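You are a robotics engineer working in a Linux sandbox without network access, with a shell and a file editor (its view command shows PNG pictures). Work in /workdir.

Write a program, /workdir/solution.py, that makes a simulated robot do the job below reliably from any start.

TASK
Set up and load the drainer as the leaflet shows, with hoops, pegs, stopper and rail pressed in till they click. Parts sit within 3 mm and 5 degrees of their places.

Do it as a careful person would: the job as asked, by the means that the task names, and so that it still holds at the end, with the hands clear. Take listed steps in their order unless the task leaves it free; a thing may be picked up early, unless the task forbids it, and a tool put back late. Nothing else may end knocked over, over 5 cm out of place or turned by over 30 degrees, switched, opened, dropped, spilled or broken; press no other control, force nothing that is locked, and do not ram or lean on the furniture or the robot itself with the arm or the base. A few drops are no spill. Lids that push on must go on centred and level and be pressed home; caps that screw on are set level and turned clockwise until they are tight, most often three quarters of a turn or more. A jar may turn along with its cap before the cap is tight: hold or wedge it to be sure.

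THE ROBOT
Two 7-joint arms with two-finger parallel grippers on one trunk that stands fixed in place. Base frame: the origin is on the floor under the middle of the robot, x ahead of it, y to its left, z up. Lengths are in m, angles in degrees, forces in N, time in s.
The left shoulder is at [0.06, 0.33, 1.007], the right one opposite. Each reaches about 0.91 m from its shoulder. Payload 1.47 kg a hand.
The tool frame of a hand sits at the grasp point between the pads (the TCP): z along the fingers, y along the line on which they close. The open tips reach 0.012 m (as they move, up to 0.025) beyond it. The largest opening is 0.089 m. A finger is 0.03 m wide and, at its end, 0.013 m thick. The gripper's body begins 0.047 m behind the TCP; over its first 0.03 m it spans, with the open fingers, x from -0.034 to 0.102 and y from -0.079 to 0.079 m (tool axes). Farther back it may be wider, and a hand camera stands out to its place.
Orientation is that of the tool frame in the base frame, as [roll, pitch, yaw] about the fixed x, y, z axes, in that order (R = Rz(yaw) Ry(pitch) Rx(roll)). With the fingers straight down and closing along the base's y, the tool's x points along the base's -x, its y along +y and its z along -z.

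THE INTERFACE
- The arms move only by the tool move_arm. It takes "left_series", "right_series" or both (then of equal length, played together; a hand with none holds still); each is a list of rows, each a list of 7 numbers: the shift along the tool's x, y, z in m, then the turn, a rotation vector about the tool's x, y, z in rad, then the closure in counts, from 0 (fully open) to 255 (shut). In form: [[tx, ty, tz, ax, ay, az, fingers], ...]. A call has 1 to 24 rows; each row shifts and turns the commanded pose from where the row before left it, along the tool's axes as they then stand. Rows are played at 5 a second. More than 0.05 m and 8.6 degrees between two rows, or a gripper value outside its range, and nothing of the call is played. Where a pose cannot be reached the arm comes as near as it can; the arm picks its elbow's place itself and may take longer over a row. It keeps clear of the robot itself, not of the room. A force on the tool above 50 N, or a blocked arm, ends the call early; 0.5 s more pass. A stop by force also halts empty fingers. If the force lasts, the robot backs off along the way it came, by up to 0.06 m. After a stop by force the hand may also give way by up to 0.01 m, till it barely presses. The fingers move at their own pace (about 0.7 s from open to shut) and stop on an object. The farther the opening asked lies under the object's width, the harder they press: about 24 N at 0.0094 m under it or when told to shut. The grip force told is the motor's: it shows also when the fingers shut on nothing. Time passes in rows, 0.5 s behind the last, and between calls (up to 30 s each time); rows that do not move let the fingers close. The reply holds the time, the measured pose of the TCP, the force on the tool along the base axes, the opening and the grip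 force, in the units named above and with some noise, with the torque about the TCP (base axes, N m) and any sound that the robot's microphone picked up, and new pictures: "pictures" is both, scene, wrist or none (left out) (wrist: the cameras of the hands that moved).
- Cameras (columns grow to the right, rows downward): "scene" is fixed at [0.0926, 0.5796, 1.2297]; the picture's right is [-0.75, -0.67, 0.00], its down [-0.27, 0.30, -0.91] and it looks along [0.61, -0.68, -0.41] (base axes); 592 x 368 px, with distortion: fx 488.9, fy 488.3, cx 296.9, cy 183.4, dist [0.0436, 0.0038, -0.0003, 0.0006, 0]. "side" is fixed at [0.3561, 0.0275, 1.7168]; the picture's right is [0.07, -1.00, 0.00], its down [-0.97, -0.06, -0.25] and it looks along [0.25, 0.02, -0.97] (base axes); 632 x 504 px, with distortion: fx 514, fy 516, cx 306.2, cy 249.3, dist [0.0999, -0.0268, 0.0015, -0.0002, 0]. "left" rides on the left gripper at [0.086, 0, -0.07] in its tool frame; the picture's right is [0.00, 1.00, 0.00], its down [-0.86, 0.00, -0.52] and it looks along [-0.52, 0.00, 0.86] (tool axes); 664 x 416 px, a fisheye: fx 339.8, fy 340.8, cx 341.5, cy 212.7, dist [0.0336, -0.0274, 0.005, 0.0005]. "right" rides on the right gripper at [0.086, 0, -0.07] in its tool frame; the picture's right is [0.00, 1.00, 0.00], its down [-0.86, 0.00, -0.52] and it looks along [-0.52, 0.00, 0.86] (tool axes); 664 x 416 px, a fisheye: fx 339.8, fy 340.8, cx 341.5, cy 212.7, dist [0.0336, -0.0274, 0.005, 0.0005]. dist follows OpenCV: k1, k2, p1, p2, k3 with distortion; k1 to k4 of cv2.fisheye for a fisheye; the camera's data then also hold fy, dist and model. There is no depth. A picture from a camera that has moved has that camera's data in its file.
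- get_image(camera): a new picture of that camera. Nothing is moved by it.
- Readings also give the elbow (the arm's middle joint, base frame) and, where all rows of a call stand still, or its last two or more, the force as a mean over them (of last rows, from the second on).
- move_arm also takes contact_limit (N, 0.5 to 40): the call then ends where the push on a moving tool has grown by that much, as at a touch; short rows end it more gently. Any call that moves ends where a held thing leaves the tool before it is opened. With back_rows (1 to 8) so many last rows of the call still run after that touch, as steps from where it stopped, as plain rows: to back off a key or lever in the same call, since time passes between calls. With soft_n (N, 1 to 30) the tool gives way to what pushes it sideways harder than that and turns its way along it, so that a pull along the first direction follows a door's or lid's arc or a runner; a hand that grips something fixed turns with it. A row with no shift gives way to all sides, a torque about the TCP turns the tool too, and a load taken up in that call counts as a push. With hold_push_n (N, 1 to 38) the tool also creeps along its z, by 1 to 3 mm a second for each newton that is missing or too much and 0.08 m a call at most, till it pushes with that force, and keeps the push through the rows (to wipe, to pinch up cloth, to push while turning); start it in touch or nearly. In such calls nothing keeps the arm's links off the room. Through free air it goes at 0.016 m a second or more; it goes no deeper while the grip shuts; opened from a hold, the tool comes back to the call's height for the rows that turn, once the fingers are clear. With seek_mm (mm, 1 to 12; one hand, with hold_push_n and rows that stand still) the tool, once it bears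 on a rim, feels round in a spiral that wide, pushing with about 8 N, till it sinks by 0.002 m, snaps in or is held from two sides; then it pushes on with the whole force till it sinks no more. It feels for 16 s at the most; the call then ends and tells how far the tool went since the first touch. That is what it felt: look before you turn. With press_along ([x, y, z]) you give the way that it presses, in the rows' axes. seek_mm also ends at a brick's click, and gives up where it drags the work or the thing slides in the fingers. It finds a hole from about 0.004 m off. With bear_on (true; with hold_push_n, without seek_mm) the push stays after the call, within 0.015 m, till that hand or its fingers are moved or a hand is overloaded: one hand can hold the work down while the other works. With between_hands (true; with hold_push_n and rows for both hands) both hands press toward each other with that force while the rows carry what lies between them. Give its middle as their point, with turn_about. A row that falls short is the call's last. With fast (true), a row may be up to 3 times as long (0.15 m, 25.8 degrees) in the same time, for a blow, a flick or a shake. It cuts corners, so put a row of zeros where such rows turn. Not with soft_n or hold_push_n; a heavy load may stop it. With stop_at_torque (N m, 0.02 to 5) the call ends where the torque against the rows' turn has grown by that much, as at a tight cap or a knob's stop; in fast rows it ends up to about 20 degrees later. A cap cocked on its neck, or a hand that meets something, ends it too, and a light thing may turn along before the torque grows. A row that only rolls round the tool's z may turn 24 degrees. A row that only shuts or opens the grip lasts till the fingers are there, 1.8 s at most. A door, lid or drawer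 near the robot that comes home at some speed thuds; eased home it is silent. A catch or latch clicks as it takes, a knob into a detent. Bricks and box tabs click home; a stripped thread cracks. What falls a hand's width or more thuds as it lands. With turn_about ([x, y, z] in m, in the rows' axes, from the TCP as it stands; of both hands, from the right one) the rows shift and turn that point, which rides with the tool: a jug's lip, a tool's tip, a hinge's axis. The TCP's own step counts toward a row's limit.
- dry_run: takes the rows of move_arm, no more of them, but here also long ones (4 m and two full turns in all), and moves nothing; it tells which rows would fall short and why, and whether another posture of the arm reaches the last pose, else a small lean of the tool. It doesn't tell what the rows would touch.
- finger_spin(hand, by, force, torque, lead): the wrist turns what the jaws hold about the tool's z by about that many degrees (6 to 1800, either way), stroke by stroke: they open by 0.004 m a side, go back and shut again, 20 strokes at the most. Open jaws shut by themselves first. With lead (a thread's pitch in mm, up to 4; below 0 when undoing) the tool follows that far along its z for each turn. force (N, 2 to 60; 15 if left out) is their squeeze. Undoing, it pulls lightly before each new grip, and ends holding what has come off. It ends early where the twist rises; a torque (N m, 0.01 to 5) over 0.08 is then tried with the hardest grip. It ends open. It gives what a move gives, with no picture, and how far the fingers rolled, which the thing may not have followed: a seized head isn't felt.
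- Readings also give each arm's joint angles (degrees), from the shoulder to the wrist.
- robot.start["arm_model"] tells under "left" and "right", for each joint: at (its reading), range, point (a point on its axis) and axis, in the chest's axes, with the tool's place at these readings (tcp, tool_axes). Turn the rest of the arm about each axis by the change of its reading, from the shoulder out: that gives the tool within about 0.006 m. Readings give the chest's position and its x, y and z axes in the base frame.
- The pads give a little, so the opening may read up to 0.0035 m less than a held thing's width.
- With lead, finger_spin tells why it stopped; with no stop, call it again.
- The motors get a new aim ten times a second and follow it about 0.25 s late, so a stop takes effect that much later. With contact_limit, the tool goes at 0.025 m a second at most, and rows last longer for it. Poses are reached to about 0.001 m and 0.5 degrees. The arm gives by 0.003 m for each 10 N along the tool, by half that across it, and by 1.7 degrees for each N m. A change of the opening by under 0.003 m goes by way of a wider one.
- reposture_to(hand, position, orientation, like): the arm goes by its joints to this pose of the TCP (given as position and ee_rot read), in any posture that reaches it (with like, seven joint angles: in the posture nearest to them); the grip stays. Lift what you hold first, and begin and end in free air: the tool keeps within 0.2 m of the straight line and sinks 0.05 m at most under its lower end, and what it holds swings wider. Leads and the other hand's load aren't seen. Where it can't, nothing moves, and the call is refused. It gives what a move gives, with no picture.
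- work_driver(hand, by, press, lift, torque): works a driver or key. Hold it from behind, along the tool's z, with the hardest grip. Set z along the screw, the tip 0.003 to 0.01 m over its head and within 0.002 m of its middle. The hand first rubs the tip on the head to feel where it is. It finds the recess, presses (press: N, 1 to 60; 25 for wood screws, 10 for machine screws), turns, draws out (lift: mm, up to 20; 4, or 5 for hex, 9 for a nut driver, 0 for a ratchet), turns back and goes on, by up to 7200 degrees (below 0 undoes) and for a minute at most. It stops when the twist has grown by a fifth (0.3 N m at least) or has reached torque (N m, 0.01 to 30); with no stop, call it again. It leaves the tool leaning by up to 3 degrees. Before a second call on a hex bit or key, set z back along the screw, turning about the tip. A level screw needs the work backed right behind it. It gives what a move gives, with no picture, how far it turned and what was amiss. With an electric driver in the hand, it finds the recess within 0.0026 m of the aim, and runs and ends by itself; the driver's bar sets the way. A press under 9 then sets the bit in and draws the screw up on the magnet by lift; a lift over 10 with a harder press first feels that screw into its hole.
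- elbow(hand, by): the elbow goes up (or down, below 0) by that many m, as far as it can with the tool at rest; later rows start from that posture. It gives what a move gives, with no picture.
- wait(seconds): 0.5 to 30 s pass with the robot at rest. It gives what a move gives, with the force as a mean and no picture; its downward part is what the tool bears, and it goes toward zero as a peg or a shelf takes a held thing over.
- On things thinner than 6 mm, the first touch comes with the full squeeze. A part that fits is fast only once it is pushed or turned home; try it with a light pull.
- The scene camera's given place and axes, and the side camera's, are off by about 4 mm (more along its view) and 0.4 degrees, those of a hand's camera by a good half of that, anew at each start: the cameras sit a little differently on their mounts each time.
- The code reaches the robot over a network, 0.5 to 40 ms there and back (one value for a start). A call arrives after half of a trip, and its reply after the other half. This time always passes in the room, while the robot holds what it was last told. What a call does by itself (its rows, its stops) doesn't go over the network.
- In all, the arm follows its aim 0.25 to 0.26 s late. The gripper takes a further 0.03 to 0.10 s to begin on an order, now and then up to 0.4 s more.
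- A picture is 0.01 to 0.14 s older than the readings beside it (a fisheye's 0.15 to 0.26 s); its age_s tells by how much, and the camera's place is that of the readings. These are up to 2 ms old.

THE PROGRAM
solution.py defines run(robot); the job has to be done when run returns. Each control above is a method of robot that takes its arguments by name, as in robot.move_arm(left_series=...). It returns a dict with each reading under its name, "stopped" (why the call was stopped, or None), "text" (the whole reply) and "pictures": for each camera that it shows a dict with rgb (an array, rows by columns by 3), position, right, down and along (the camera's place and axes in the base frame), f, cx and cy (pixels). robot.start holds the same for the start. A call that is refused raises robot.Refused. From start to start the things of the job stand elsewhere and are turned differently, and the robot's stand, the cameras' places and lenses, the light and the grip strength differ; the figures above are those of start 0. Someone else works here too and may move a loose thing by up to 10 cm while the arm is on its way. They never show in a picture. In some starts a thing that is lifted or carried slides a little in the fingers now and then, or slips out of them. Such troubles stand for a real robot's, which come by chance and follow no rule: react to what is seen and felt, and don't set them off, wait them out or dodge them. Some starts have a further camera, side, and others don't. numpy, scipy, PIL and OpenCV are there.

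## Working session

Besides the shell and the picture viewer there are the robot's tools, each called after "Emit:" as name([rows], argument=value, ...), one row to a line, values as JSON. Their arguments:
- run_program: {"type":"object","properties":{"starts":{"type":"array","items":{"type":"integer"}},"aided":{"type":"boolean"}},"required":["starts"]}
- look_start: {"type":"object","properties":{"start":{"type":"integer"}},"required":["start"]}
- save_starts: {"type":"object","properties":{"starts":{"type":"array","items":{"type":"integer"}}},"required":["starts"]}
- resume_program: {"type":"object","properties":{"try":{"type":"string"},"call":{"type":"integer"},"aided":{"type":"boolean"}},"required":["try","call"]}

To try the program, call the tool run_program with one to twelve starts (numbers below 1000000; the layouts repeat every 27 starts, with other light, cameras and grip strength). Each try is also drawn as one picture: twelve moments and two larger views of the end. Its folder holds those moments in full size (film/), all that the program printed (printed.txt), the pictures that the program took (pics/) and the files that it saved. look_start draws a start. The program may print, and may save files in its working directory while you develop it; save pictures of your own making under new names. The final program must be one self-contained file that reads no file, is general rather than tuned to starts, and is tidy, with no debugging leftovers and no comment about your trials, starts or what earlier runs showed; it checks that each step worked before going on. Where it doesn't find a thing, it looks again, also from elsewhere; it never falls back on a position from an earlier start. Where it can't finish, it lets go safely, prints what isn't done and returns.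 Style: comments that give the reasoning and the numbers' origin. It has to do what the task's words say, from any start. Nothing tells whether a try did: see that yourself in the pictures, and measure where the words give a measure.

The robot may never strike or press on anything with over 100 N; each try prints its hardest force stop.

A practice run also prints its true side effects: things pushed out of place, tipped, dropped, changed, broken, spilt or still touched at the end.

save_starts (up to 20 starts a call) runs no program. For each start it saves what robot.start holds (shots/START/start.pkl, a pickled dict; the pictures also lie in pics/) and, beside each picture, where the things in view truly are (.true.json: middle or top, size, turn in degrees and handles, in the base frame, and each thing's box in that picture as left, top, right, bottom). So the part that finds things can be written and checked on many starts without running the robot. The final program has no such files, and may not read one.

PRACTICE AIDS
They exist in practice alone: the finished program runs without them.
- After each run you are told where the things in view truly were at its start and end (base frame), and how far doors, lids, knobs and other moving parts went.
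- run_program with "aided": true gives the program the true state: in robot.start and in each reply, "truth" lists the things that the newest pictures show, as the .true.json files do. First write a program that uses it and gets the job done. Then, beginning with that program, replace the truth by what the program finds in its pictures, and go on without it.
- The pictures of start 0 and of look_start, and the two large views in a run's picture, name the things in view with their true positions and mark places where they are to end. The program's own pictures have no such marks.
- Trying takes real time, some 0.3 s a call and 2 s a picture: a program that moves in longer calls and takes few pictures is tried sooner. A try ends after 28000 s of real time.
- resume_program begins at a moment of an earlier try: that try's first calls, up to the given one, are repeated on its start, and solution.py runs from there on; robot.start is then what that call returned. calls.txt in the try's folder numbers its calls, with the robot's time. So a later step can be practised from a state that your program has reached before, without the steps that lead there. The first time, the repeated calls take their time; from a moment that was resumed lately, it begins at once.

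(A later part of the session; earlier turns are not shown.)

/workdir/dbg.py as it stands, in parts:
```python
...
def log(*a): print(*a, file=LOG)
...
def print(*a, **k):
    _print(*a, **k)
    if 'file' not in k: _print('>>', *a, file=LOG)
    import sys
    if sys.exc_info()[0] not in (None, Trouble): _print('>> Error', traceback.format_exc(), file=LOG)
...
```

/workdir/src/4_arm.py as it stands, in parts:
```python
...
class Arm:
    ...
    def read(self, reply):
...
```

```bash
cd /workdir && cat src/4_arm.py; cat dbg.py
```

```text
# ---------------------------------------------------------------- the arms

class Trouble(Exception):
    """A step went wrong in a way that a new look and a new try may mend."""


class Arm:
    """One arm: its readings, its kinematics and its moves."""

    # Elbow up, with the wrist bent down, to either side, or up.
    SEEDS = np.radians([(0, 15, 0, 100, q5, q6, 0) for q5, q6 in ((0, 50), (-80, 50), (80, 50), (0, -45))])
    # The arm as balls: from the elbow to the wrist, then wrist, body, camera and fingers. The robot
    # swerves where a hand's middle comes within 0.165 m of the other forearm's axis; the radii allow for that.
    FOREARM = np.linspace(0, 1, 5)[:, None]
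    HAND = np.array([(0, 0, -0.17), (0, 0.04, -0.08), (0, -0.04, -0.08), (0.08, 0, -0.085),
                     (0, 0.03, -0.01), (0, -0.03, -0.01)])
    RADII = np.array([0.11, 0.1, 0.1, 0.1, 0.1, 0.07, 0.06, 0.06, 0.04, 0.045, 0.045])

    def __init__(self, robot, side, listen):
        start, model = robot.start, robot.start["arm_model"][side]
        chest = pose(np.transpose(start["chest axes"]), start["chest position"])
        self.robot, self.side, self.listen = robot, side, listen
        self.pivots, self.axes = apply(chest, np.array(model["point"])), unit(model["axis"]) @ chest[:3, :3].T
        self.zero, self.limits = np.radians(model["at"]), np.radians(model["range"])
        self.tool = chest @ pose(spin(spin_of(np.transpose(model["tool_axes"]))), model["tcp"])
        self.load = self.hold = None        # the thing in the hand, and its pose in the tool frame
        self.closure = self.troubles = 0     # troubles: how often a step has failed with this load
        self.pose = None
        self.read(start)
        self.aim = self.pose                # the commanded pose, which the rows shift and turn
        self.lens = start["pictures"][side]
        camera = np.column_stack([self.lens[axis] for axis in ("right", "down", "along")])
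        self.mount = inverse(self.pose) @ pose(spin(spin_of(camera)), self.lens["position"])

    def read(self, reply):
        def reading(name):
            return np.array(reply[f"{self.side}_{name}"], float)

        now = pose(Rotation.from_euler("xyz", reading("ee_rot"), degrees=True).as_matrix(), reading("position"))
        self.trail, self.pose = np.array([now if self.pose is None else self.pose, now]), now
        self.joints, self.width = np.radians(reading("joint angles")), float(reading("gripper_width"))
        if self.load:
            self.load.pose = self.pose @ self.hold

    @property
    def shape(self):
        return hand_shape(round(self.width / MM))

    def forward(self, joints):
        """For a stack of postures: the tool's pose and each joint's pivot and axis."""
        turns = spin((joints - self.zero)[..., None] * self.axes)
        links = pose(turns, self.pivots - np.einsum("...ij,...j->...i", turns, self.pivots))
        for i in range(1, 7):
            links[..., i, :, :] = links[..., i - 1, :, :] @ links[..., i, :, :]
        pivots, axes = (np.einsum("...ij,...j->...i", links[..., :3, :3], v) for v in (self.pivots, self.axes))
        return links[..., 6, :, :] @ self.tool, pivots + links[..., :3, 3], axes

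    def solve(self, goals, joints, rounds, ease=0.0):
        """Damped least squares, as the robot follows rows; ease draws the elbow upright.

        Gives the joints and whether they reach the goals. 0.3 m weighs turns against shifts.
        """
        for _ in range(rounds):
            tools, pivots, axes = self.forward(joints)
            miss = np.concatenate([(goals - tools)[..., :3, 3], 0.3 * spin_of(goals @ inverse(tools))], -1)
            slopes = np.concatenate([np.cross(axes, tools[..., None, :3, 3] - pivots), 0.3 * axes], -1)
            drift = -ease * joints * (0, 0, 1, 0, 0.15, 0, 0)
            wanted = miss - np.einsum("...i,...ij->...j", drift, slopes)
            gram = np.swapaxes(slopes, -1, -2) @ slopes + 1e-4 * np.eye(6)
            change = drift + (slopes @ np.linalg.solve(gram, wanted[..., None]))[..., 0]
            joints = joints + change / np.maximum(1, np.abs(change).max(-1, keepdims=True) / 0.5)
        return joints, np.linalg.norm(miss, axis=-1) < 2 * MM

    def strain(self, joints):
        """What a posture costs: joints near their ends, the elbow swung out or nearly straight."""
        spare = np.degrees(np.minimum(joints - self.limits[:, 0], self.limits[:, 1] - joints))
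        degrees = np.degrees(joints)
        cost = (2 * np.sum(np.maximum(1 - spare / 45, 0) ** 2, -1) + (degrees[..., 2] / 70) ** 2
                + (degrees[..., 4] / 150) ** 2 + np.maximum((70 - degrees[..., 3]) / 25, 0) ** 2)
        # The arm is at full stretch with the elbow at 28 degrees. Plans are made with
        # an empty hand and keep a reserve, which may be used up once the load is taken.
        reserve = 0 if self.load else 4
        return np.where((spare.min(-1) > 3 + reserve) & (degrees[..., 3] > 34 + reserve), cost, np.inf)

    def postures(self, goals):
        """For each goal a posture from each seed, and its strain (infinite if out of reach)."""
        flat = goals.reshape(-1, 4, 4)
        joints = np.zeros((len(flat), len(self.SEEDS), 7))
        strain = np.full(joints.shape[:2], np.inf)
        # The wrist is 0.25 m behind the TCP and gets no farther than 0.74 m from the shoulder.
        within = np.linalg.norm(flat[:, :3, 3] - 0.25 * flat[:, :3, 2] - self.pivots[0], axis=1) < 0.74
        chosen = np.flatnonzero(within & (flat[:, 2, 2] < 0.1))
        if len(chosen):
            _, first, copies = np.unique(flat[chosen].reshape(-1, 16).round(2), axis=0,
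                                         return_index=True, return_inverse=True)
            found, reached = self.solve(flat[chosen[first], None], np.tile(self.SEEDS, (len(first), 1, 1)), 22, 0.3)
            found = (found + np.pi) % (2 * np.pi) - np.pi
            joints[chosen] = found[copies.ravel()]
            strain[chosen] = np.where(reached, self.strain(found), np.inf)[copies.ravel()]
        return joints.reshape(goals.shape[:-2] + joints.shape[1:]), strain.reshape(goals.shape[:-2] + (-1,))

    def track(self, path, joints):
        """The postures that the arm will take along a path, as far as it can keep to it."""
        track = []
        for goal in path:
            joints, reached = self.solve(goal, joints, 4)
            # The robot slows down for a joint that has far to go; 25 to 30 degrees in a row is a wrist flip.
            flips = track and np.degrees(np.abs(joints - track[-1])).max() > (30 if self.load else 25)
            if not reached or flips or np.isinf(self.strain(joints)):
                break
            track.append(joints)
        return np.array(track)

    def follow(self, path, joints):
        """The postures along a path, or None if the arm cannot keep to all of it."""
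        track = self.track(path, joints)
        return track if len(track) == len(path) else None

    def balls(self, joints):
        tools, pivots, _ = self.forward(np.atleast_2d(joints))
        forearm = pivots[:, None, 3] + self.FOREARM * (pivots[:, None, 4] - pivots[:, None, 3])
        return np.concatenate([forearm, apply(tools, self.HAND)], 1)

    def distance_to(self, other, joints):
        """How near this arm comes, in any of the postures, to the other arm and what they hold."""
        mine, theirs = self.balls(joints), other.balls(other.joints)[0]
        least = (np.linalg.norm(mine[:, :, None] - theirs, axis=-1) - self.RADII[:, None] - self.RADII).min()
        if self.load:
            middles = apply(self.forward(np.atleast_2d(joints))[0] @ self.hold, self.load.shape.middle)
            least = min(least, (np.linalg.norm(middles - theirs, axis=-1) - self.RADII).min() - self.load.shape.radius)
        if other.load:
            least = min(least, (np.linalg.norm(mine - other.load.middle, axis=-1) - self.RADII).min()
                        - other.load.shape.radius)
        return least

    def command(self, rows, **options):
        """Play rows of six numbers; tells whether the arm was stopped."""
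        reply = self.robot.move_arm(**{self.side + "_series": [[*row, self.closure] for row in rows.tolist()]}, **options)
        aim = functools.reduce(np.matmul, pose(spin(rows[:, 3:]), rows[:, :3]), self.aim)
        self.heed(reply, None if reply["stopped"] or "hold_push_n" in options else aim)
        return bool(reply["stopped"])

    def heed(self, reply, aim):
        """Take in the reply to a move. If the move fell short, the robot goes on from where the tool is."""
        self.read(reply)
        self.listen(reply)
        self.aim = self.pose if aim is None or apart(aim, self.pose)[0] > 5 * MM else aim
        if self.load and self.has_lost_it():
            raise Trouble(f"the {self.load.kind.name} has left the {self.side} hand")

    def has_lost_it(self):
        return self.width < self.gripped - min(5 * MM, self.gripped / 2)

    def play(self, path, **options):
        """Move through the poses, a row for each; tells whether the arm was stopped on the way."""
        aim, rows = self.aim, []
        goals = np.concatenate([line(a, b, 0.049, 8.5) for a, b in zip([aim, *path], path)])
        for goal in goals[:24]:
            # The robot keeps four decimals of a row. What is lost goes into the next, or it would add up.
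            step = inverse(aim) @ goal
            rows.append(np.r_[step[:3, 3], spin_of(step)].round(4))
            aim = aim @ pose(spin(rows[-1][3:]), rows[-1][:3])
        return self.command(np.array(rows), **options) or len(goals) > 24 and self.play(goals[24:], **options)

    def move(self, path):
        """Follow a path through free air."""
        if self.play(path):
            raise Trouble(f"the {self.side} arm was stopped on its way")

    def is_at(self, goal):
        """Half a degree of error at the start of a long way puts its end 5 mm off; much more is a hindrance."""
        distance, angle = apart(self.pose, goal)
        return distance < 15 * MM and angle < 5

    def feel(self, goal, force=3.0):
        """Move straight to a pose, slowly; tells whether a touch ended the move."""
        return self.play(line(self.aim, goal, 5 * MM, 2), contact_limit=force)

    def steady(self, goal, gauge, point=np.zeros(3)):
        """Work the tool onto a pose; tells whether it touched something.

        The columns of gauge are three directions, each divided by the miss that
        is allowed along it at the point (in the tool frame).
        The joints stick and slip, which scatters the tool by about 0.5 mm round
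        its aim. Making up for all of a miss would add to that, so only half is.
        """
        for _ in range(8):
            if np.linalg.norm(apply(goal - self.pose, point) @ gauge) < 1 and apart(self.pose, goal)[1] < 0.5:
                break
            self.aim = between(self.aim, self.pose, 0.5)
            if self.feel(goal):
                return True
        return False

    def home_in(self, stations, point):
        """Feel through the poses, and so learn how far a point of the tool lags; tells whether it touched something.

        On the move the scatter evens out, so for a stroke that follows only the mean of the misses is made up for.
        """
        if apart(self.aim, self.pose)[1] > 0.5:     # more than the arm's own error: a stop under load has left it turned
            self.aim = self.pose
        for count, station in enumerate(stations, 1):
            if self.feel(station):
                return True
            self.aim = shifted(self.aim, apply(self.pose - self.aim, point) / count)
        return False

    def jaws(self, opening, on_the_way=False):
        """Set the opening, or let the fingers narrow to it during the next move."""
        closure = max(round(255 * (1 - opening / 0.0889)), 0)   # the counts are evenly spread over the 89 mm
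        if on_the_way:
            self.closure = max(closure, self.closure)
        elif closure != self.closure:
            self.closure = closure
            self.command(np.zeros((2, 6)))

    def take(self, thing, hold):
        self.load, self.hold, self.gripped, self.troubles = thing, hold, self.width, 0
        thing.pose = self.pose @ hold
        self.taken_from = thing.middle

    def let_go(self, opening):
        self.jaws(opening)
        self.load = None

    def reposture(self, goal, joints):
        """Go to a pose by the joints; tells whether the robot found a way."""
        orientation = Rotation.from_matrix(goal[:3, :3]).as_euler("xyz", degrees=True)
        try:
            reply = self.robot.reposture_to(hand=self.side, position=goal[:3, 3].tolist(),
                                            orientation=orientation.tolist(), like=np.degrees(joints).tolist())
        except self.robot.Refused:
            return False
        self.heed(reply, goal)
        return True


# ======== development harness (not part of the final program)
import pickle, time, traceback, os
np.set_printoptions(precision=2, suppress=True, linewidth=220)
LOG = open('log.txt', 'w', buffering=1)
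def log(*a): print(*a, file=LOG)
KINDS = {k.name: k for k in (TRAY, PARTS_BOARD, SURROUNDINGS, HOOPS, PEGS, STOPPERS, RAILS, CUPS, DIVIDERS, SAUCERS, GLASSES)}
TRUE = {'drainer base': 'base', 'saucer hoop': 'hoop', 'orange peg': 'peg', 'black drain stopper': 'stopper', 'steel rail': 'rail',
        'hooked cutlery cup': 'cup', 'cup divider': 'divider', 'saucer': 'saucer', 'amber tea glass': 'glass'}
class Enough(BaseException): pass
class Spy:
    def __init__(s, robot):
        s.r, s.start, s.Refused, s.n, s.t, s.truth, s.last = robot, robot.start, robot.Refused, 0, 0, None, None
    def __getattr__(s, name):
        def call(**kw):
            s.n += 1
            if s.t > LIMIT: raise Enough()
            try: r = getattr(s.r, name)(**kw)
            except s.Refused as e:
                log('  #%d %s REFUSED %s' % (s.n, name, e)); raise
            s.t = r.get('time_s', s.t); s.last = r
            if r.get('pictures'): s.truth = r.get('truth')
            h = kw.get('hand') or ('left' if 'left_series' in kw else 'right')
            opt = {k: (np.round(v, 2).tolist()) for k, v in kw.items() if k in ('contact_limit', 'hold_push_n', 'seek_mm', 'soft_n')}
            e = ''
            if name == 'move_arm' and not r['stopped']:
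                rows = np.array(kw[h + '_series']); A = functools.reduce(np.matmul, pose(spin(rows[:, 3:6]), rows[:, :3]), JOB[0].arms[h == 'right'].aim)
                e = 'e%s a%s' % (((r[h + '_position'] - A[:3, 3]) * 1e3).round(1), np.degrees(spin_of(Rotation.from_euler('xyz', r[h + '_ee_rot'], degrees=True).as_matrix() @ A[:3, :3].T)).round(1))
            stop = r['stopped'] or ''
            if 'changed by as much' in stop: stop = 'TOUCH' + stop.split()[3]
            log('  #%d t%.0f %s n%d %s p%s %s F%s w%.1f %s %s' % (s.n, s.t, h[0] + ('' if name == 'move_arm' else ' ' + name), len(kw.get(h + '_series', ())), ' '.join(k[0] + str(v) for k, v in opt.items()), (np.array(r[h + '_position']) * 1e3).round(1), e,
                np.array(r[h + '_contact_force']).round().astype(int), r[h + '_gripper_width'] * 1e3, stop[:110], ' '.join(l for l in r['text'].splitlines() if l.startswith(('heard', 'note', 'seek')))))
            return r
        return call
def err(job, thing):
    T = [t for t in (job.robot.truth or []) if TRUE.get(t['name']) == thing.kind.name]
    if not T: return ''
    t = min(T, key=lambda t: np.linalg.norm(thing.middle - t['centre']))
    return 'err%s tilt %.1f/%s' % (((thing.middle - t['centre']) * 1e3).round(1), angle_between(thing.pose[:3, 2], EZ), t.get('tilt', 0))
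def state(job):
    ix = lambda t: job.things.index(t) if t in job.things else None
    return dict(n=job.robot.n, things=[(t.kind.name, t.pose) for t in job.things], room=[t.pose for t in job.room],
                holders=[(ix(a), ix(b)) for a, b in job.holders.items()], parts=[ix(s.part) for s in job.steps], fast=[ix(t) for t in job.fast], shaken=[ix(t) for t in job.shaken],
                arms=[dict(mount=a.mount, closure=a.closure, load=ix(a.load), hold=a.hold, gripped=getattr(a, 'gripped', 0), pose=a.pose, aim=a.aim, joints=a.joints, width=a.width) for a in job.arms])
def restore(job, S):
    job.things = [Thing(KINDS[k], p) for k, p in S['things']]; job.room = [Thing(SURROUNDINGS, p) for p in S['room']]
    get = lambda i: None if i is None else job.things[i]
    job.board = (job.all_of(PARTS_BOARD) or [None])[0]; job.holders = {get(a): get(b) for a, b in S['holders'] if a is not None and b is not None}
    for s, i in zip(job.steps, S['parts']): s.part = get(i)
    job.fast = {get(i) for i in S.get('fast', [i for i in S['parts'] if i is not None and get(i).kind in CLICKING])}; job.shaken = {get(i) for i in S.get('shaken', [])}; job.clicks = len(job.fast)
    for a, d in zip(job.arms, S['arms']): a.__dict__.update(d); a.load = get(d['load'])
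def wrap(cls, name, before=None, after=None):
    old = getattr(cls, name)
    def new(s, *a, **k):
        if before: before(s, *a)
        t0 = time.process_time(); r = old(s, *a, **k)
        if after: after(s, r, time.process_time() - t0, *a)
        return r
    setattr(cls, name, new)
def _look(job, views, dt, *arms):
    pickle.dump(dict(state=state(job), truth=job.robot.truth, views=[(v.arm.side, cv2.imencode('.png', job.robot.last['pictures'][v.arm.side]['rgb'])[1]) for v in views]),
                open('look%03d.pkl' % job.robot.n, 'wb'))
wrap(Mover, 'look', after=_look)
def _conf(job, r, dt, thing, views, guesses):
    if views and job.robot.n > 0 and thing in job.things:
        F = traces([thing], views, job.things)
        log('      %s %s match %.2f tint %.2f n%s moved %s %.1fdeg %s cpu %.1f' % ('fit' if r else 'NOFIT', thing.kind.name, match(F), tint(thing, views, job.things), [round(f.weight.sum()) for f in F], ((thing.middle - apply(guesses[0][0], thing.shape.middle)) * 1e3).round(1), apart(guesses[0][0], thing.pose)[1], err(job, thing), dt))
wrap(Finder, 'confirm', after=_conf)
_fit = fit
def fit(doubts, views, scene, window=10, arms=()):
    first = {t: t.middle for t in doubts}; R = {t: t.pose for t in doubts}; found = _fit(doubts, views, scene, window, arms)
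    if arms:
        for t in doubts: log('      fit %s w%d match %.2f n%s moved %s %.1fdeg %s' % (t.kind.name, window, match(found), [round(f.weight.sum()) for f in found], ((t.middle - first[t]) * 1e3).round(1), apart(R[t], t.pose)[1], err(JOB[0], t)))
    return found
VERBOSE, JOB = [True], [None]
def quiet(*a): VERBOSE[0] = False
def loud(job, r, dt, *a):
    VERBOSE[0] = True
    if isinstance(r, list):
        for t in r: log('   found', t.kind.name, (t.middle * 1e3).round(1), err(job, t), 'cpu %.1f' % dt)
        if not r: log('   no', a[0].name, 'cpu %.1f' % dt)
def _admit(job, r, dt, cands, views, count):
    log('   admit', cands[0][1].kind.name if cands else '', np.sort([m for m, t in cands])[::-1][:5], *['%s %s' % ((t.middle * 1e3).round(1), err(job, t)) for t in r])
wrap(Finder, 'admit', after=_admit)
def _do(job, step):
    pickle.dump(state(job), open('state%03d.pkl' % job.robot.n, 'wb')); log('== step', job.steps.index(step), step.kind.name, 'call', job.robot.n, 't%.0f' % job.robot.t)
wrap(Job, 'do', _do)
wrap(Job, 'fetch', lambda job, thing, g: log('   fetch %s %s cost %.1f w%.0f+%.0f z%s x%s' % (thing.kind.name, g.arm.side, g.cost, g.width * 1e3, g.spare * 1e3, (thing.pose @ inverse(g.hold))[:3, 2], (thing.pose @ inverse(g.hold))[:3, 0])))
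def _off(job, arm, step):
    goal, axes = job.goal_of(step); return ((arm.load.pose - arm.load.twin_of(goal))[:3, 3] @ axes * 1e3).round(1)
for _n in ('aim', 'land', 'sink'): wrap(Job, _n, after=lambda job, r, dt, arm, step, *a, _n=_n: log('   ' + _n, step.kind.name, r if _n != 'sink' else '', _off(job, arm, step)))
def _loc(job, r, dt, step, views):
    d, a = step.part.misfit(job.goal_of(step)[0]); log('   locate', step.kind.name, r, '%.1f mm %.1f deg' % (d * 1e3, a))
wrap(Job, 'locate', after=_loc)
wrap(Job, 'review', lambda job: log('== review'))
wrap(Job, 'watch', after=lambda job, r, dt, arm, *a: log('   watch', (job.other(arm).pose @ job.other(arm).mount)[:3, 3] - arm.load.middle, 'cpu %.1f' % dt))
wrap(Mover, 'suspects', after=lambda job, r, dt: log('   suspects', [(t.kind.name, (t.middle * 1e3).round()) for t in r[0]], job.clicks, len(job.fast)))
wrap(Mover, 'plan', after=lambda job, r, dt, t, *a: dt > 4 and log('   plan', t.kind.name, r and round(r.cost, 1), 'cpu %.0f' % dt))
wrap(Job, 'press', after=lambda job, r, dt, arm: log('   press', arm.load in job.fast))
_print = print
def print(*a, **k):
    _print(*a, **k)
    if 'file' not in k: _print('>>', *a, file=LOG)
    import sys
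    if sys.exc_info()[0] not in (None, Trouble): _print('>> Error', traceback.format_exc(), file=LOG)
_run = run
_init = Job.__init__
def _new_init(job, robot):
    JOB[0] = job
    if RESUME:
        now = robot.start; robot.start = pickle.load(open(RESUME[0] + '/start.pkl', 'rb')); _init(job, robot)
        S = pickle.load(open(RESUME[0] + '/state%03d.pkl' % RESUME[1], 'rb')); restore(job, S); robot.n = S['n']
        for a, d in zip(job.arms, S['arms']): a.read(now); a.aim = d.get('aim', a.pose)
        job.survey = lambda: None
    else: _init(job, robot)
    only = ONLY
    if PER: only = PER[min(PER, key=lambda k: np.abs(np.array(k) - robot.start['left_position']).sum())]
    if only: job.steps[:] = [job.steps[i] for i in only]
    pickle.dump(robot.start, open('start.pkl', 'wb'))
Job.__init__ = _new_init
def run(robot):
    try: _run(Spy(robot))
    except Enough: log('ENOUGH')
    except Exception:
        log(traceback.format_exc()); raise
    log('cpu %.0f' % time.process_time())
```

```bash
cd /workdir && ls -d runs/053*; grep -n -E "== step|suspects|heard|>>" runs/053_start86*/log.txt | cut -c1-200 | sed -n 1,120p
```

```text
runs/053_start38
runs/053_start86
runs/053_start89
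runs/053_start97
runs/053_start98
runs/053_start99
33:== step 0 hoop call 22 t50
59:  #41 t112 l n12 c13 p[698.4  53.1 844.4]  F[-2  2  2] w12.2 TOUCH5 heard: snap
60:   suspects [] 0 0
68:== step 1 hoop call 44 t116
97:  #66 t162 l n12 c13 p[701.3  25.7 838.5]  F[-4  1  1] w50.1 TOUCH6 heard: snap
98:   suspects [('hoop', array([701.,  55., 799.]))] 1 1
106:== step 2 hoop call 69 t166
139:  #95 t219 r n12 c13 p[701.3 -10.1 840.7]  F[-2  0  1] w49.9 TOUCH5 heard: snap
140:   suspects [('hoop', array([701.,  25., 799.]))] 2 2
148:== step 3 peg call 98 t222
177:  #120 t284 r n12 c13 p[731.8 -65.2 819.6]  F[ 0 -1  0] w14.0 TOUCH5 heard: snap
178:   suspects [('hoop', array([701.,  -5., 800.]))] 3 3
186:== step 4 peg call 123 t287
215:  #145 t330 r n12 c13 p[663.7 -64.5 819.5]  F[-2  0  1] w14.0 TOUCH5 heard: snap
216:   suspects [('peg', array([736., -63., 789.]))] 4 4
224:== step 5 stopper call 148 t334
249:  #166 t370 r n12 c13 p[ 652.5 -135.8  797.1]  F[-1  0  1] w17.9 TOUCH5 heard: snap
250:   suspects [('peg', array([666., -63., 789.]))] 5 5
258:== step 6 rail call 169 t373
283:  #187 t407 r n12 c13 p[ 714.9 -172.2  879.1]  F[-4  2  0] w5.0 TOUCH6 heard: snap
284:   suspects [('stopper', array([ 649., -130.,  772.]))] 6 6
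301:== step 7 cup call 197 t429
332:  #219 t471 r n2  p[ 714.6 -149.8  876.7] e[ 0.1  0.8 -0.8] a[ 0.  0. -0.] F[ 0  0 -1] w64.3  heard: pop
333:   suspects [('rail', array([ 716., -172.,  821.]))] 7 7
336:>> cup: a part has come unclicked
337:== step 6 rail call 221 t473
345:  #228 t484 r n12 c13 p[ 661.6 -172.3  892.4]  F[-2 -2  0] w5.0 TOUCH5 heard: snap
346:   suspects [('rail', array([ 716., -172.,  819.]))] 6 6
363:== step 8 divider call 237 t508
397:  #259 t551 r n2  p[ 690.2 -141.8  955.1] e[ 0.7  0.1 -1.4] a[-0.2 -0.2 -0.3] F[ 1 -1  0] w34.8  heard: pop
398:   suspects [('rail', array([ 716., -172.,  821.]))] 7 7
401:>> divider: a part has come unclicked
402:== step 6 rail call 261 t553
419:  #277 t576 r n12 c13 p[ 661.6 -172.2  892.1]  F[ 1 -1  0] w5.0 TOUCH5 heard: snap
420:   suspects [('rail', array([ 716., -173.,  820.]))] 6 6
439:== step 9 saucer call 286 t600
463:  #304 t638 l n2 c3 p[670.1  15.8 899.6] e[-0.5 -0.   0.9] a[-0.4  0.2  0.2] F[ 1  0 -1] w5.1  heard: pop
464:   suspects [('hoop', array([702.,  25., 800.])), ('hoop', array([702.,  55., 800.]))] 7 7
470:>> saucer: the saucer has unclicked a part
471:== step 0 hoop call 308 t644
483:== step 0 hoop call 317 t661
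494:  #326 t680 l n2  p[700.9  56.5 839.6] e[-0.3  0.7  1. ] a[ 0.  -0.   0.3] F[-1 -1  2] w49.6  heard: pop
495:   suspects [('hoop', array([702.,  25., 800.])), ('hoop', array([701.,  54., 800.]))] 6 5
526:  #350 t730 l n12 c13 p[700.3  57.6 840.9]  F[-2  0  2] w49.9 TOUCH6 heard: snap
527:   suspects [('hoop', array([702.,  55., 800.]))] 5 5
535:== step 1 hoop call 353 t734
565:  #376 t776 l n12 c13 p[701.   25.6 838.9]  F[-1  0  1] w49.5 TOUCH5 heard: snap
566:   suspects [('hoop', array([701.,  -5., 800.])), ('hoop', array([701.,  25., 799.]))] 6 6
574:== step 9 saucer call 379 t779
612:== step 10 saucer call 406 t824
640:  #427 t862 l n5 c3.0 p[669.6  -1.9 893.6] e[ 0.8 -1.3  1.7] a[ 0.1 -0.2  0.2] F[ 0  0 -1] w5.1  heard: pop
641:   suspects [('hoop', array([701.,  -6., 800.])), ('hoop', array([701.,  24., 800.]))] 7 7
645:>> saucer: the saucer has unclicked a part
646:== step 1 hoop call 430 t867
659:== step 1 hoop call 440 t885
680:  #455 t921 l n3  p[668.5  35.4 900.4] e[-0.6  1.   0.6] a[ 0.2  0.3 -0.1] F[ 0  1 -1] w4.9  heard: pop
681:   suspects [('hoop', array([701.,  25., 799.])), ('hoop', array([701.,  54., 800.]))] 6 5
694:== step 1 hoop call 465 t940
704:  #473 t957 l n2  p[701.   25.9 839. ] e[ 0.4 -0.5  0.9] a[0.1 0.1 0.2] F[-1  0  2] w50.0  heard: pop
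705:   suspects [('hoop', array([701.,  25., 799.]))] 5 5
722:  #485 t978 l n12 c13 p[700.7  26.3 838.9]  F[ 1 -2  0] w50.0 TOUCH6 heard: snap
723:   suspects [('hoop', array([701.,  24., 799.]))] 4 4
731:== step 2 hoop call 488 t982
760:  #510 t1025 r n12 c13 p[700.9  -9.1 840.7]  F[0 0 1] w49.9 TOUCH5 heard: snap
761:   suspects [('hoop', array([701.,  -5., 799.])), ('hoop', array([701.,  25., 800.]))] 5 5
769:== step 4 peg call 513 t1029
778:  #520 t1040 r n3  p[667.2 -62.6 834.3] e[ 0.9 -0.4  0.4] a[ 0.2 -0.   0.3] F[0 0 0] w14.1  heard: pop
779:   suspects [('peg', array([667., -63., 802.]))] 6 6
798:  #534 t1069 r n12 c13 p[665.6 -62.7 821.9]  F[-2  0  2] w14.1 TOUCH5 heard: snap
799:   suspects [('peg', array([666., -64., 790.]))] 5 5
807:== step 3 peg call 537 t1072
818:  #546 t1091 l n3  p[731.1 -54.5 837.6] e[0.6 0.7 0.2] a[ 0.1  0.1 -0.1] F[0 0 0] w13.8  heard: pop
819:   suspects [('peg', array([736., -63., 802.]))] 6 6
835:  #557 t1113 l n12 c13 p[730.1 -54.7 825.5]  F[-1  2  0] w13.8 TOUCH6 heard: snap
836:   suspects [('peg', array([735., -64., 789.]))] 6 6
844:== step 9 saucer call 560 t1116
891:>> saucer: the saucer does not sit in its place
892:== step 9 saucer call 591 t1184
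906:  #603 t1211 l n10  p[668.5  15.9 970.1] e[ 0.2 -0.5 -0.4] a[-0.1 -0.   0.1] F[-1  0 -2] w5.2  heard: pop
907:   suspects [('hoop', array([699.,  54., 800.]))] 7 7
941:>> saucer: the saucer does not sit in its place
942:== step 0 hoop call 624 t1255
975:== step 0 hoop call 649 t1309
982:>> hoop: the hoop has shifted
983:== step 0 hoop call 653 t1321
1010:  #673 t1355 l n12 c13 p[699.   56.7 838. ]  F[-8  3  2] w49.4 TOUCH6 heard: snap
1011:   suspects [('hoop', array([699.,  55., 798.]))] 6 6
1019:== step 9 saucer call 676 t1359
1057:== step 10 saucer call 703 t1404
1105:>> saucer: the saucer does not sit in its place
1106:== step 10 saucer call 735 t1463
1132:>> saucer: no grip on the saucer was within reach
1133:== step 10 saucer call 756 t1519
1134:>> saucer: no grip on the saucer was within reach
1135:== step 10 saucer call 756 t1519
1136:>> saucer: no grip on the saucer was within reach
1137:== step 10 saucer call 756 t1519
1138:>> saucer: no grip on the saucer was within reach
1139:== step 10 saucer call 756 t1519
1140:>> saucer: no grip on the saucer was within reach
1141:== step 10 saucer call 756 t1519
1142:>> saucer: no grip on the saucer was within reach
1143:== step 10 saucer call 756 t1519
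1144:>> saucer: no grip on the saucer was within reach
1145:== step 10 saucer call 756 t1519
1146:>> saucer: no grip on the saucer was within reach
1149:>> Error Traceback (most recent call last):
1161:>> Not done: saucer, glass, glass
```

```bash
cd /workdir && cat src/2_models.py
```

```text
# ---------------------------------------------------------------- the parts
# All sizes are in mm and were measured on the parts. Each part's frame has its
# origin under its foot and z up, as it stands in the finished drainer.

FLOOR = 8                                   # the tray's floor and the seat of every socket
HOOP_SLOTS = [(-110, 0), (-80, 0), (-50, 0)]
PEG_SOCKETS = [(8, 35), (8, -35)]
DRAIN = (75, -52)
RAIL_SLOT = (117, 15)

BASE = Shape(
    [prism(rectangle(131.5, 71.5, corner=8.5), 0, FLOOR)]
    + wall(rectangle(135, 75, corner=12), rectangle(131.5, 71.5, corner=8.5), 0, 16)
    + [prism(rectangle(9.5, 28.5, *p), FLOOR, 20) for p in HOOP_SLOTS]
    + [box(-120, -40, 31 * s, 36 * s, FLOOR, 30) for s in (1, -1)]
    + [prism(circle(12, *p), FLOOR, 20) for p in PEG_SOCKETS]
    + [prism(circle(12, *DRAIN), FLOOR, 16), prism(rectangle(9.5, 53.5, *RAIL_SLOT), FLOOR, 20)],
    [ring(rectangle(6.7, 25.7, *p), 20) for p in HOOP_SLOTS]
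    + [ring(circle(7.7, *p), 20) for p in PEG_SOCKETS]
    + [ring(circle(6.6, *DRAIN), 16), ring(rectangle(6.7, 50.7, *RAIL_SLOT), 20)],
    spacing=4)

# The parts board, with z = 0 on its top. Its holders are things to keep off.
BOARD_HALF, BOARD_THICKNESS = (330, 140), 12
SAUCER_RACKS = (-196, -261)
HOLDERS = ([(9.5, 28.5, x, -94.5, 8) for x in (-110, -65, -20)]
           + [(9.5, 53.5, 185, 55, 8), (22, 5.2, 240, -85, 25)])
BOARD = Shape(
    [prism(rectangle(*BOARD_HALF), -BOARD_THICKNESS, 0)]
    + [prism(rectangle(*h[:4]), 0, h[4]) for h in HOLDERS]
    + [prism(circle(10.5, x, -94.5), 0, 8) for x in (30, 75)]
    + [box(x + 8 * s, x + 12 * s, 2, 118, 0, 65) for x in SAUCER_RACKS for s in (1, -1)],
    spacing=5)

# What surrounds the board, in its frame: the table, the leaflet that leans back
# behind it, the crate at one end and the kitchen things at the other.
ROOM = Shape([box(-900, 900, -160, 450, -60, -BOARD_THICKNESS),
              (ring(rectangle(215, 103, 0, 247), -BOARD_THICKNESS), ring(rectangle(215, 10, 0, 340), 258)),
              box(348, 750, -101, 290, -BOARD_THICKNESS, 40),
              box(-800, -345, -140, 170, -BOARD_THICKNESS, 60),
              box(-800, -215, 170, 350, -BOARD_THICKNESS, 200)], spacing=15)

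HOOP = Shape([box(-6, 6, -25, 25, 0, 17.5), box(-6, 6, -25, 25, 69, 78)]
             + [box(-6, 6, 18 * s, 25 * s, 17.5, 69) for s in (1, -1)],
             bevel=lambda x, y, z: 2 * ((abs(y) > 24) | (z < 1) | (z > 77)))
PEG = Shape([cone(7, 7, 0, 57), cone(7, 6.3, 57, 57.7)], spacing=2)
STOPPER = Shape([cone(6, 6, 0, 8), cone(8.8, 8.8, 8, 23.6)], spacing=1.5)
RAIL = Shape([box(-6, 6, -50, 50, 0, 15.7)]
             + [box(-2.5, 2.5, 42.4 * s, 48.4 * s, 15.7, 120) for s in (1, -1)]
             + [box(-2.5, 2.5, -42.4, 42.4, z, z + 10) for z in (41.7, 102)])
# The cup's hook is on its +x side; two pairs of ribs form the divider's groove.
CUP = Shape([box(-25.5, 14.5, -34, 34, 0, 3)]
            + [box(x, x + 3, -34, 34, 0, 85) for x in (-28.5, 14.5)]
            + [box(-28.5, 17.5, 34 * s, 37 * s, 0, 85) for s in (1, -1)]
            + [box(14.5, 28.5, -35, 35, 85, 88), box(25.5, 28.5, -35, 35, 72, 85)]
            + [box(x, x + 3.5, 2.4 * s, 5.2 * s, 3, 80) for x in (-25.5, 11) for s in (1, -1)],
            bevel=lambda x, y, z: 5 * ((abs(y) > 36) & (z > 0.1) & (z < 84.9)))
DIVIDER = Shape([box(-18.5, 18.5, -1.5, 1.5, 0, 84), box(-13.5, 13.5, -6, 6, 84, 99)],
                bevel=lambda x, y, z: np.where(z > 83.9, 2, 1.2))
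# The saucer's z is its axis and points to its hollow side.
SAUCER = Shape([cone(30, 60, 0, 9.5, 48), cone(60, 60, 9.5, 14, 48)],
               [ring(circle(60.1, sides=48), 9.5)], spacing=4)
GLASS = Shape([cone(28.3, 23.7, 0, 71.5, 36)])    # upside down, mouth at z = 0


def tip_reach(opening):
    """How far the finger tips stand beyond the TCP: the fingers swing on 60 mm links."""
    return np.sqrt(0.06 ** 2 - (opening / 2 - 0.007) ** 2) - 0.035


@functools.lru_cache(maxsize=None)
def hand_shape(opening_mm):
    """The gripper, its camera and the wrist, in the tool frame."""
    half = min(opening_mm, 89) / 2
    tip = tip_reach(2 * half * MM) / MM
    solids = [box(-34, 34, -52, 52, -155, -46), box(-57, -33, -18, 18, -122, -78),
              box(34, 80, -8, 8, -132, -88), box(73, 110, -17, 17, -106, -64), cone(40, 40, -250, -155, 8),
              box(-8, 8, -86, 86, -90, -70), (ring(rectangle(8, 86), -70), ring(rectangle(8, 76), -46))]
    # Measured by touch: a finger thickens from 11 to 15 mm, and beside it swings a
    # thin link that the cameras do not show, 68 mm long, about a pivot at y = 16, z = -75.
    swung = np.arcsin((half - 7) / 60) + np.radians(25)
    for s in (1, -1):
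        def section(inner, outer, z):
            return ring(rectangle(15, (outer - inner) / 2, 0, s * (half + (inner + outer) / 2)), tip - z)

        solids += [(section(0, 15, 25), section(0, 11, 0)), (section(0, 15, 40), section(0, 15, 25)),
                   (section(2, 36, 66), section(4, 18, 38)),
                   box(-4, 4, s * half, s * (18 + 68 * np.sin(swung)), -75, 68 * np.cos(swung) - 74.5)]
    return Shape(solids, spacing=0)


# Colours as log(red / green), log(blue / green) and log(brightness / the
# picture's median), each with its tolerance. Shade changes only the last.
COLOURS = {"teal": ((-0.65, -0.05, 0.0), (0.22, 0.15, 1.0)),
           "orange": ((0.52, -0.85, 0.3), (0.15, 0.22, 1.0)),
           "amber": ((0.38, -0.42, -0.2), (0.13, 0.17, 0.7)),
           "blue": ((-0.22, 0.40, -0.2), (0.18, 0.20, 1.0)),
           "black": ((0.03, -0.06, -1.15), (0.15, 0.15, 0.35)),
           "pale": ((0.02, -0.05, 0.65), (0.13, 0.13, 0.5)),
           "brown": ((0.13, -0.11, -0.2), (0.13, 0.13, 0.4))}


def lattice(xs, ys, zs):
    return np.array(list(itertools.product(xs, ys, zs)), float)


LEANS = sorted({s * a for s in (1, -1) for a in (0, 10, 20, 30, 45, 60, 70, 80, 90, 105, 120, 135, 150)})
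ALL_ROUND = range(0, 180, 30)


def pinch(point, across, width, cost=0.0, toward=-EZ, leans=LEANS, turns=(0,)):
    """The grips that close on a point (mm) of a part, as (frame, width, cost).

    The hand may lean about the line on which it closes and have its camera on
    either side. It is best along `toward`, the way in which the part is pushed.
    """
    return [(about(EZ, turn) @ pose(np.column_stack([np.cross(y, toward), y, toward]), np.array(point) * MM)
             @ about(EY, lean), width * MM, cost + (lean / 75) ** 2)
            for y in (across, -across) for lean in leans for turn in turns]


class Kind:
    """What the parts of one kind have in common.

    core: points inside the part (mm) that show its colour from every side.
    stances: the ways it can rest, as turns; the first is how it is laid out.
    twins: the turns about its z that leave it the same (more than two: it is round).
    asides: how far (mm) from the middle of the 30 mm wide pads it may be held.
    """

    def __init__(self, name, shape, colour, core, stances=(np.eye(4),), twins=(0,), grips=(), asides=(0,)):
        self.name, self.shape, self.round = name, shape, len(twins) > 2
        self.colour, self.core = list(COLOURS).index(colour), np.asarray(core, float) * MM
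        self.twins = np.array([about(EZ, angle) for angle in twins])
        self.stances, self.asides = [self.resting(turn) for turn in stances], np.array(asides) * MM
        self.frames, self.widths, self.costs = (np.array([g[i] for g in grips]) for i in range(3))

    def resting(self, turn):
        """The pose with that turn in which its middle is over the origin and its lowest corner at z = 0."""
        return shifted(turn, -apply(turn, self.shape.corners)[:, 2].min() * EZ
                       - apply(turn, self.shape.middle) * (1, 1, 0))

    def askew(self):
        """All the ways in which it may lean on other things, about 22 degrees apart."""
        span = 360 / len(self.twins)
        return [self.resting(about(EY, tilt) @ about(EZ, roll))
                for tilt in np.linspace(0, 180, 9)
                for roll in np.linspace(0, span, int(span * np.sin(np.radians(tilt)) / 25) + 1, endpoint=False)]


UPRIGHT, INVERTED, ROUND = np.eye(4), about(EX, 180), range(0, 360, 30)
TRAY = Kind("base", BASE, "pale", lattice((-25, 40, 95), (-20, 20, 55), (FLOOR,)))
PARTS_BOARD = Kind("board", BOARD, "brown", lattice((-300, -150, 150, 300), (-125, -40), (0,)))
SURROUNDINGS = Kind("room", ROOM, "pale", ())
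HOOPS = Kind("hoop", HOOP, "teal",
             np.vstack([lattice((0,), (-21.5, 21.5), (12, 32, 52, 73)), lattice((0,), (-7, 7), (12, 73))]),
             (UPRIGHT, about(EY, 90), about(EX, 90)), (0, 180),
             pinch((0, 0, 72), EX, 12) + pinch((0, 0, 68), EY, 50, 0.5))
PEGS = Kind("peg", PEG, "orange", lattice((0,), (0,), (13, 23, 33, 43, 53)),
            (UPRIGHT, about(EY, 90)), ROUND, pinch((0, 0, 48), EY, 14, turns=ALL_ROUND))
STOPPERS = Kind("stopper", STOPPER, "black", lattice((-4, 4), (-4, 4), (12, 20)),
                (UPRIGHT, about(EY, 90), INVERTED), ROUND, pinch((0, 0, 19), EY, 17.6, turns=ALL_ROUND), (0, 9, -9))
RAILS = Kind("rail", RAIL, "teal", lattice((0,), (-44, -22, 0, 22, 44), (12,)),
             (UPRIGHT, about(EY, 91.5)), (0, 180),
             pinch((0, 0, 107), EX, 5) + pinch((0, 45.4, 78), EY, 6, 2) + pinch((0, -45.4, 78), EY, 6, 2))
CUPS = Kind("cup", CUP, "pale", lattice((-24, 13), (-32, 0, 32), (40, 80)),
            (UPRIGHT, about(EY, -90), about(EX, 90), about(EX, -90), about(EY, 80), INVERTED),
            grips=pinch((0, 0, 79), EX, 57) + pinch((-5.5, 0, 73), EY, 74, 0.6)
            + pinch((-5.5, 35.5, 77), EY, 3, 1.5) + pinch((-5.5, -35.5, 77), EY, 3, 1.5))
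# The divider lies flat and must end upright. Held at a slant, by the corners of the pads, it spares the wrist
# half of that turn; held square, the pads must keep beyond the plate, which is wider than the head.
# On its edge in a gap, it can be taken only end to end, by the 5 mm of the plate that stand above the head.
DIVIDERS = Kind("divider", DIVIDER, "teal",
                np.vstack([lattice((-13, 13), (0,), (6, 30, 54, 78)), lattice((-8, 8), (0,), (92,))]),
                (about(EX, 87), about(EY, 90)), (0, 180),
                [grip for y, z, lean in ((8.9, 89.2, 45), (6.5, 90, 60), (0, 101.5, 80), (0, 101.5, 85))
                 for grip in pinch((0, y, z), EX, 27, toward=about(EX, -lean)[:3, :3] @ -EZ, leans=(0,), turns=(0, 180))]
                + pinch((0, 0, 92), EX, 27, leans=(-20, 0, 20)) + pinch((0, 0, 92), EY, 12, 0.3)
                + [grip for z in (45, 62) for grip in pinch((0, 0, z), EX, 37, 0.3, turns=(0, 180), leans=(70, 78, 87, 96))]
                + pinch((8, 0, 62), EY, 3, 0.5) + pinch((-8, 0, 62), EY, 3, 0.5)
                + [grip for s in (1, -1) for y in (0, 9, -9)
                   for grip in pinch((18.5 * s, y, 42), EZ, 84, 2.5, toward=-s * EX, leans=(0,))])
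# A saucer lines up with the pads, so they must lie on its wall, which slopes by 18 degrees.
SAUCERS = Kind("saucer", SAUCER, "blue", ring(circle(60, sides=24), 12),
               (about(EY, 90), UPRIGHT, INVERTED), range(0, 360, 15),
               pinch((51, 0, 9), unit((-9.5, 0, 30)), 4.7, toward=unit((-30, 0, -9.5)),
                     leans=(0,), turns=range(0, 360, 15)))
GLASSES = Kind("glass", GLASS, "amber", lattice((-10, 10), (-10, 10), (30, 66)),
               (UPRIGHT, about(EY, 86.3), INVERTED), range(0, 360, 15),
               pinch((0, 0, 65), EY, 49, leans=(-60, -45, -30, -20, -10, 0, 10, 20, 30, 45, 60), turns=range(0, 180, 15)))
CLICKING = (HOOPS, PEGS, STOPPERS, RAILS)


class Thing:
    """One thing in the room, as the program believes it to be."""

    def __init__(self, kind, place):
        self.kind, self.shape, self.pose = kind, kind.shape, place
        self.outlined = None

    def outline(self):
        """Its edge samples in the base frame, and the box round them."""
        if self.outlined is None or self.outlined[0] is not self.pose:
            points = apply(self.pose, self.shape.points)
            self.outlined = self.pose, points, points.min(0) - 2 * MM, points.max(0) + 2 * MM
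        return self.outlined[1:]

    @property
    def middle(self):
        return apply(self.pose, self.shape.middle)

    def twin_of(self, goal):
        """Of the poses in which the thing looks as it would at the goal, the one nearest its own."""
        if self.kind.round:
            return pose(spin(swing(self.pose[:3, 2], goal[:3, 2])) @ self.pose[:3, :3], goal[:3, 3])
        return min(goal @ self.kind.twins, key=lambda twin: apart(self.pose, twin)[1])

    def misfit(self, goal):
        """How far its middle is from where the goal has it, and by how many degrees it is turned."""
        centre = at(*self.shape.middle)
        return apart(self.pose @ centre, self.twin_of(goal) @ centre)


def gaps(shape, places, things, far):
    """For each of the poses, how near the shape comes to any of the things, up to `far`.

    Its corners are held against their faces, and their edges against its faces.
    """
    corners = apply(places, shape.corners)
    low, high = corners.min((0, 1)) - far, corners.max((0, 1)) + far
    least, edges = np.full(len(places), far), [np.zeros((0, 3))]
    for thing in things:
        points, bottom, top = thing.outline()
        if np.all((bottom < high) & (top > low)):
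            least = np.minimum(least, thing.shape.nearest(apply(inverse(thing.pose) @ places, shape.corners), far))
            edges.append(points[inside(points, low, high)])
    return np.minimum(least, shape.nearest(apply(inverse(places), np.vstack(edges)), far))
```

```bash
cd /workdir && cat > t80.py <<'E'
import glob,re,sys,collections
first=sys.argv[1] if len(sys.argv)>1 else '030'
tot=collections.Counter(); pops=collections.Counter()
for f in sorted(glob.glob('runs/*/log.txt')):
    if f[5:8]<first: continue
    L=open(f).read().splitlines(); step=None
    for i,l in enumerate(L):
        if l.startswith('== step'):
            step=l.split()[3]; k=l.split()[2]; phase='fetch'
        if l.startswith('   watch'): phase='aim'
        if l.startswith('   aim'): phase='stroke'; tot[step]+=1
        if l.startswith(('   sink','   land')): phase='after'
        if 'heard' in l and 'pop' in l:
            pops[step,phase]+=1
            if step in sys.argv[2:]: print(f[5:-8],k,phase,l[:150])
print(tot); print(sorted(pops.items()))
E
python3 t80.py 035 saucer glass; cat t73.py | head -40; cat t75.py | head -50
```

```text
036_start12 9 stroke   #371 t815 l n24 c2 p[684.6  82.1 916.3] e[ 0.2 -0.3  0.5] F[ 0  0 -1] w5.1  heard: pop
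036_start12 9 stroke   #471 t1019 l n24 c2 p[684.8  82.5 917.5] e[0.9 0.5 0.5] F[ 1  0 -1] w4.9  heard: pop
053_start86 9 stroke   #304 t638 l n2 c3 p[670.1  15.8 899.6] e[-0.5 -0.   0.9] a[-0.4  0.2  0.2] F[ 1  0 -1] w5.1  heard: pop
053_start86 10 after   #427 t862 l n5 c3.0 p[669.6  -1.9 893.6] e[ 0.8 -1.3  1.7] a[ 0.1 -0.2  0.2] F[ 0  0 -1] w5.1  heard: pop
053_start86 9 fetch   #603 t1211 l n10  p[668.5  15.9 970.1] e[ 0.2 -0.5 -0.4] a[-0.1 -0.   0.1] F[-1  0 -2] w5.2  heard: pop
Counter({'hoop': 136, 'peg': 81, 'saucer': 60, 'divider': 51, 'rail': 48, 'glass': 46, 'cup': 45, 'stopper': 36})
[(('cup', 'after'), 6), (('cup', 'aim'), 2), (('cup', 'stroke'), 2), (('divider', 'after'), 11), (('divider', 'aim'), 2), (('divider', 'stroke'), 13), (('hoop', 'after'), 11), (('hoop', 'aim'), 9), (('hoop', 'fetch'), 10), (('peg', 'after'), 3), (('peg', 'fetch'), 16), (('rail', 'after'), 1), (('rail', 'aim'), 2), (('rail', 'fetch'), 1), (('saucer', 'after'), 1), (('saucer', 'fetch'), 1), (('saucer', 'stroke'), 3)]
import glob,re,numpy as np
np.set_printoptions(precision=1,suppress=True,linewidth=200)
rows=[]
for f in sorted(glob.glob('runs/0[345]*_start*/log.txt')):
    if int(f[5:8])<39: continue
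    L=open(f).read().splitlines()
    for i,l in enumerate(L):
        if l.startswith('   sink saucer') and L[i-2].startswith('   aim saucer'):
            a=np.array(re.search(r'\[(.*)\]',L[i-2])[1].split(),float); s=np.array(re.search(r'\[(.*)\]',l)[1].split(),float)
            es=[re.search(r' e\[(.*?)\]',L[k]) for k in (i-7,i-6,i-5,i-4,i-3,i-1,i+1)]
            ey=[float(e[1].split()[1]) if e else np.nan for e in es]
            rows.append((a[0],s[0],s[1],*ey)); print(f[5:17],L[i-1].split()[2],a,s,np.array(ey),'POP' if 'pop' in L[i-1]+L[i+1]+L[i+2] else '') if abs(s[0]-7.7)>1.3 else 0
R=np.array(rows); print(len(R),np.nanmean(R,0),np.nanstd(R,0).round(2).tolist())
from dev import *
np.set_printoptions(precision=1,suppress=True,linewidth=200)
# exact saucer section (r,z): outer cone 30->60 over 0..9.5, rim to 14, wall 4.7
def sdf(P):
    r=np.hypot(P[:,0],P[:,1]); z=P[:,2]
    outer=np.maximum.reduce([-z,((r-30)*9.5-z*30)/31.5,r-60,z-14])
    inner=np.maximum(4.7-z,((r-30)*9.5-(z-4.9)*30)/31.5)
    return np.maximum(outer,-inner)
H=lattice(np.linspace(-6,6,5),np.linspace(-25,25,26),np.arange(0,79,1.0)); H=H[(abs(H[:,1])>=18)|(H[:,2]<=17.5)|(H[:,2]>=69)]
st=leaflet()[10]
def clear(T):
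    out=[]
    for x in(-80,-50):
        P=H+(x,0,8); d=sdf(apply(inverse(T),P*MM)/MM); i=d.argmin(); out+=[d[i],P[i,2]]
    return out
for fw,deg in((-2.5,10),(-3.5,10),(-2,8),(-1.5,6),(-3.5,12),(0.5,2)):
    print(fw,deg)
    for h in (68,60,50,40,30,20,12,6,3): print('   h',h,np.array(clear(shifted(st.place@tipped(fw,deg),h*MM*EZ))),end='')
    print()
```

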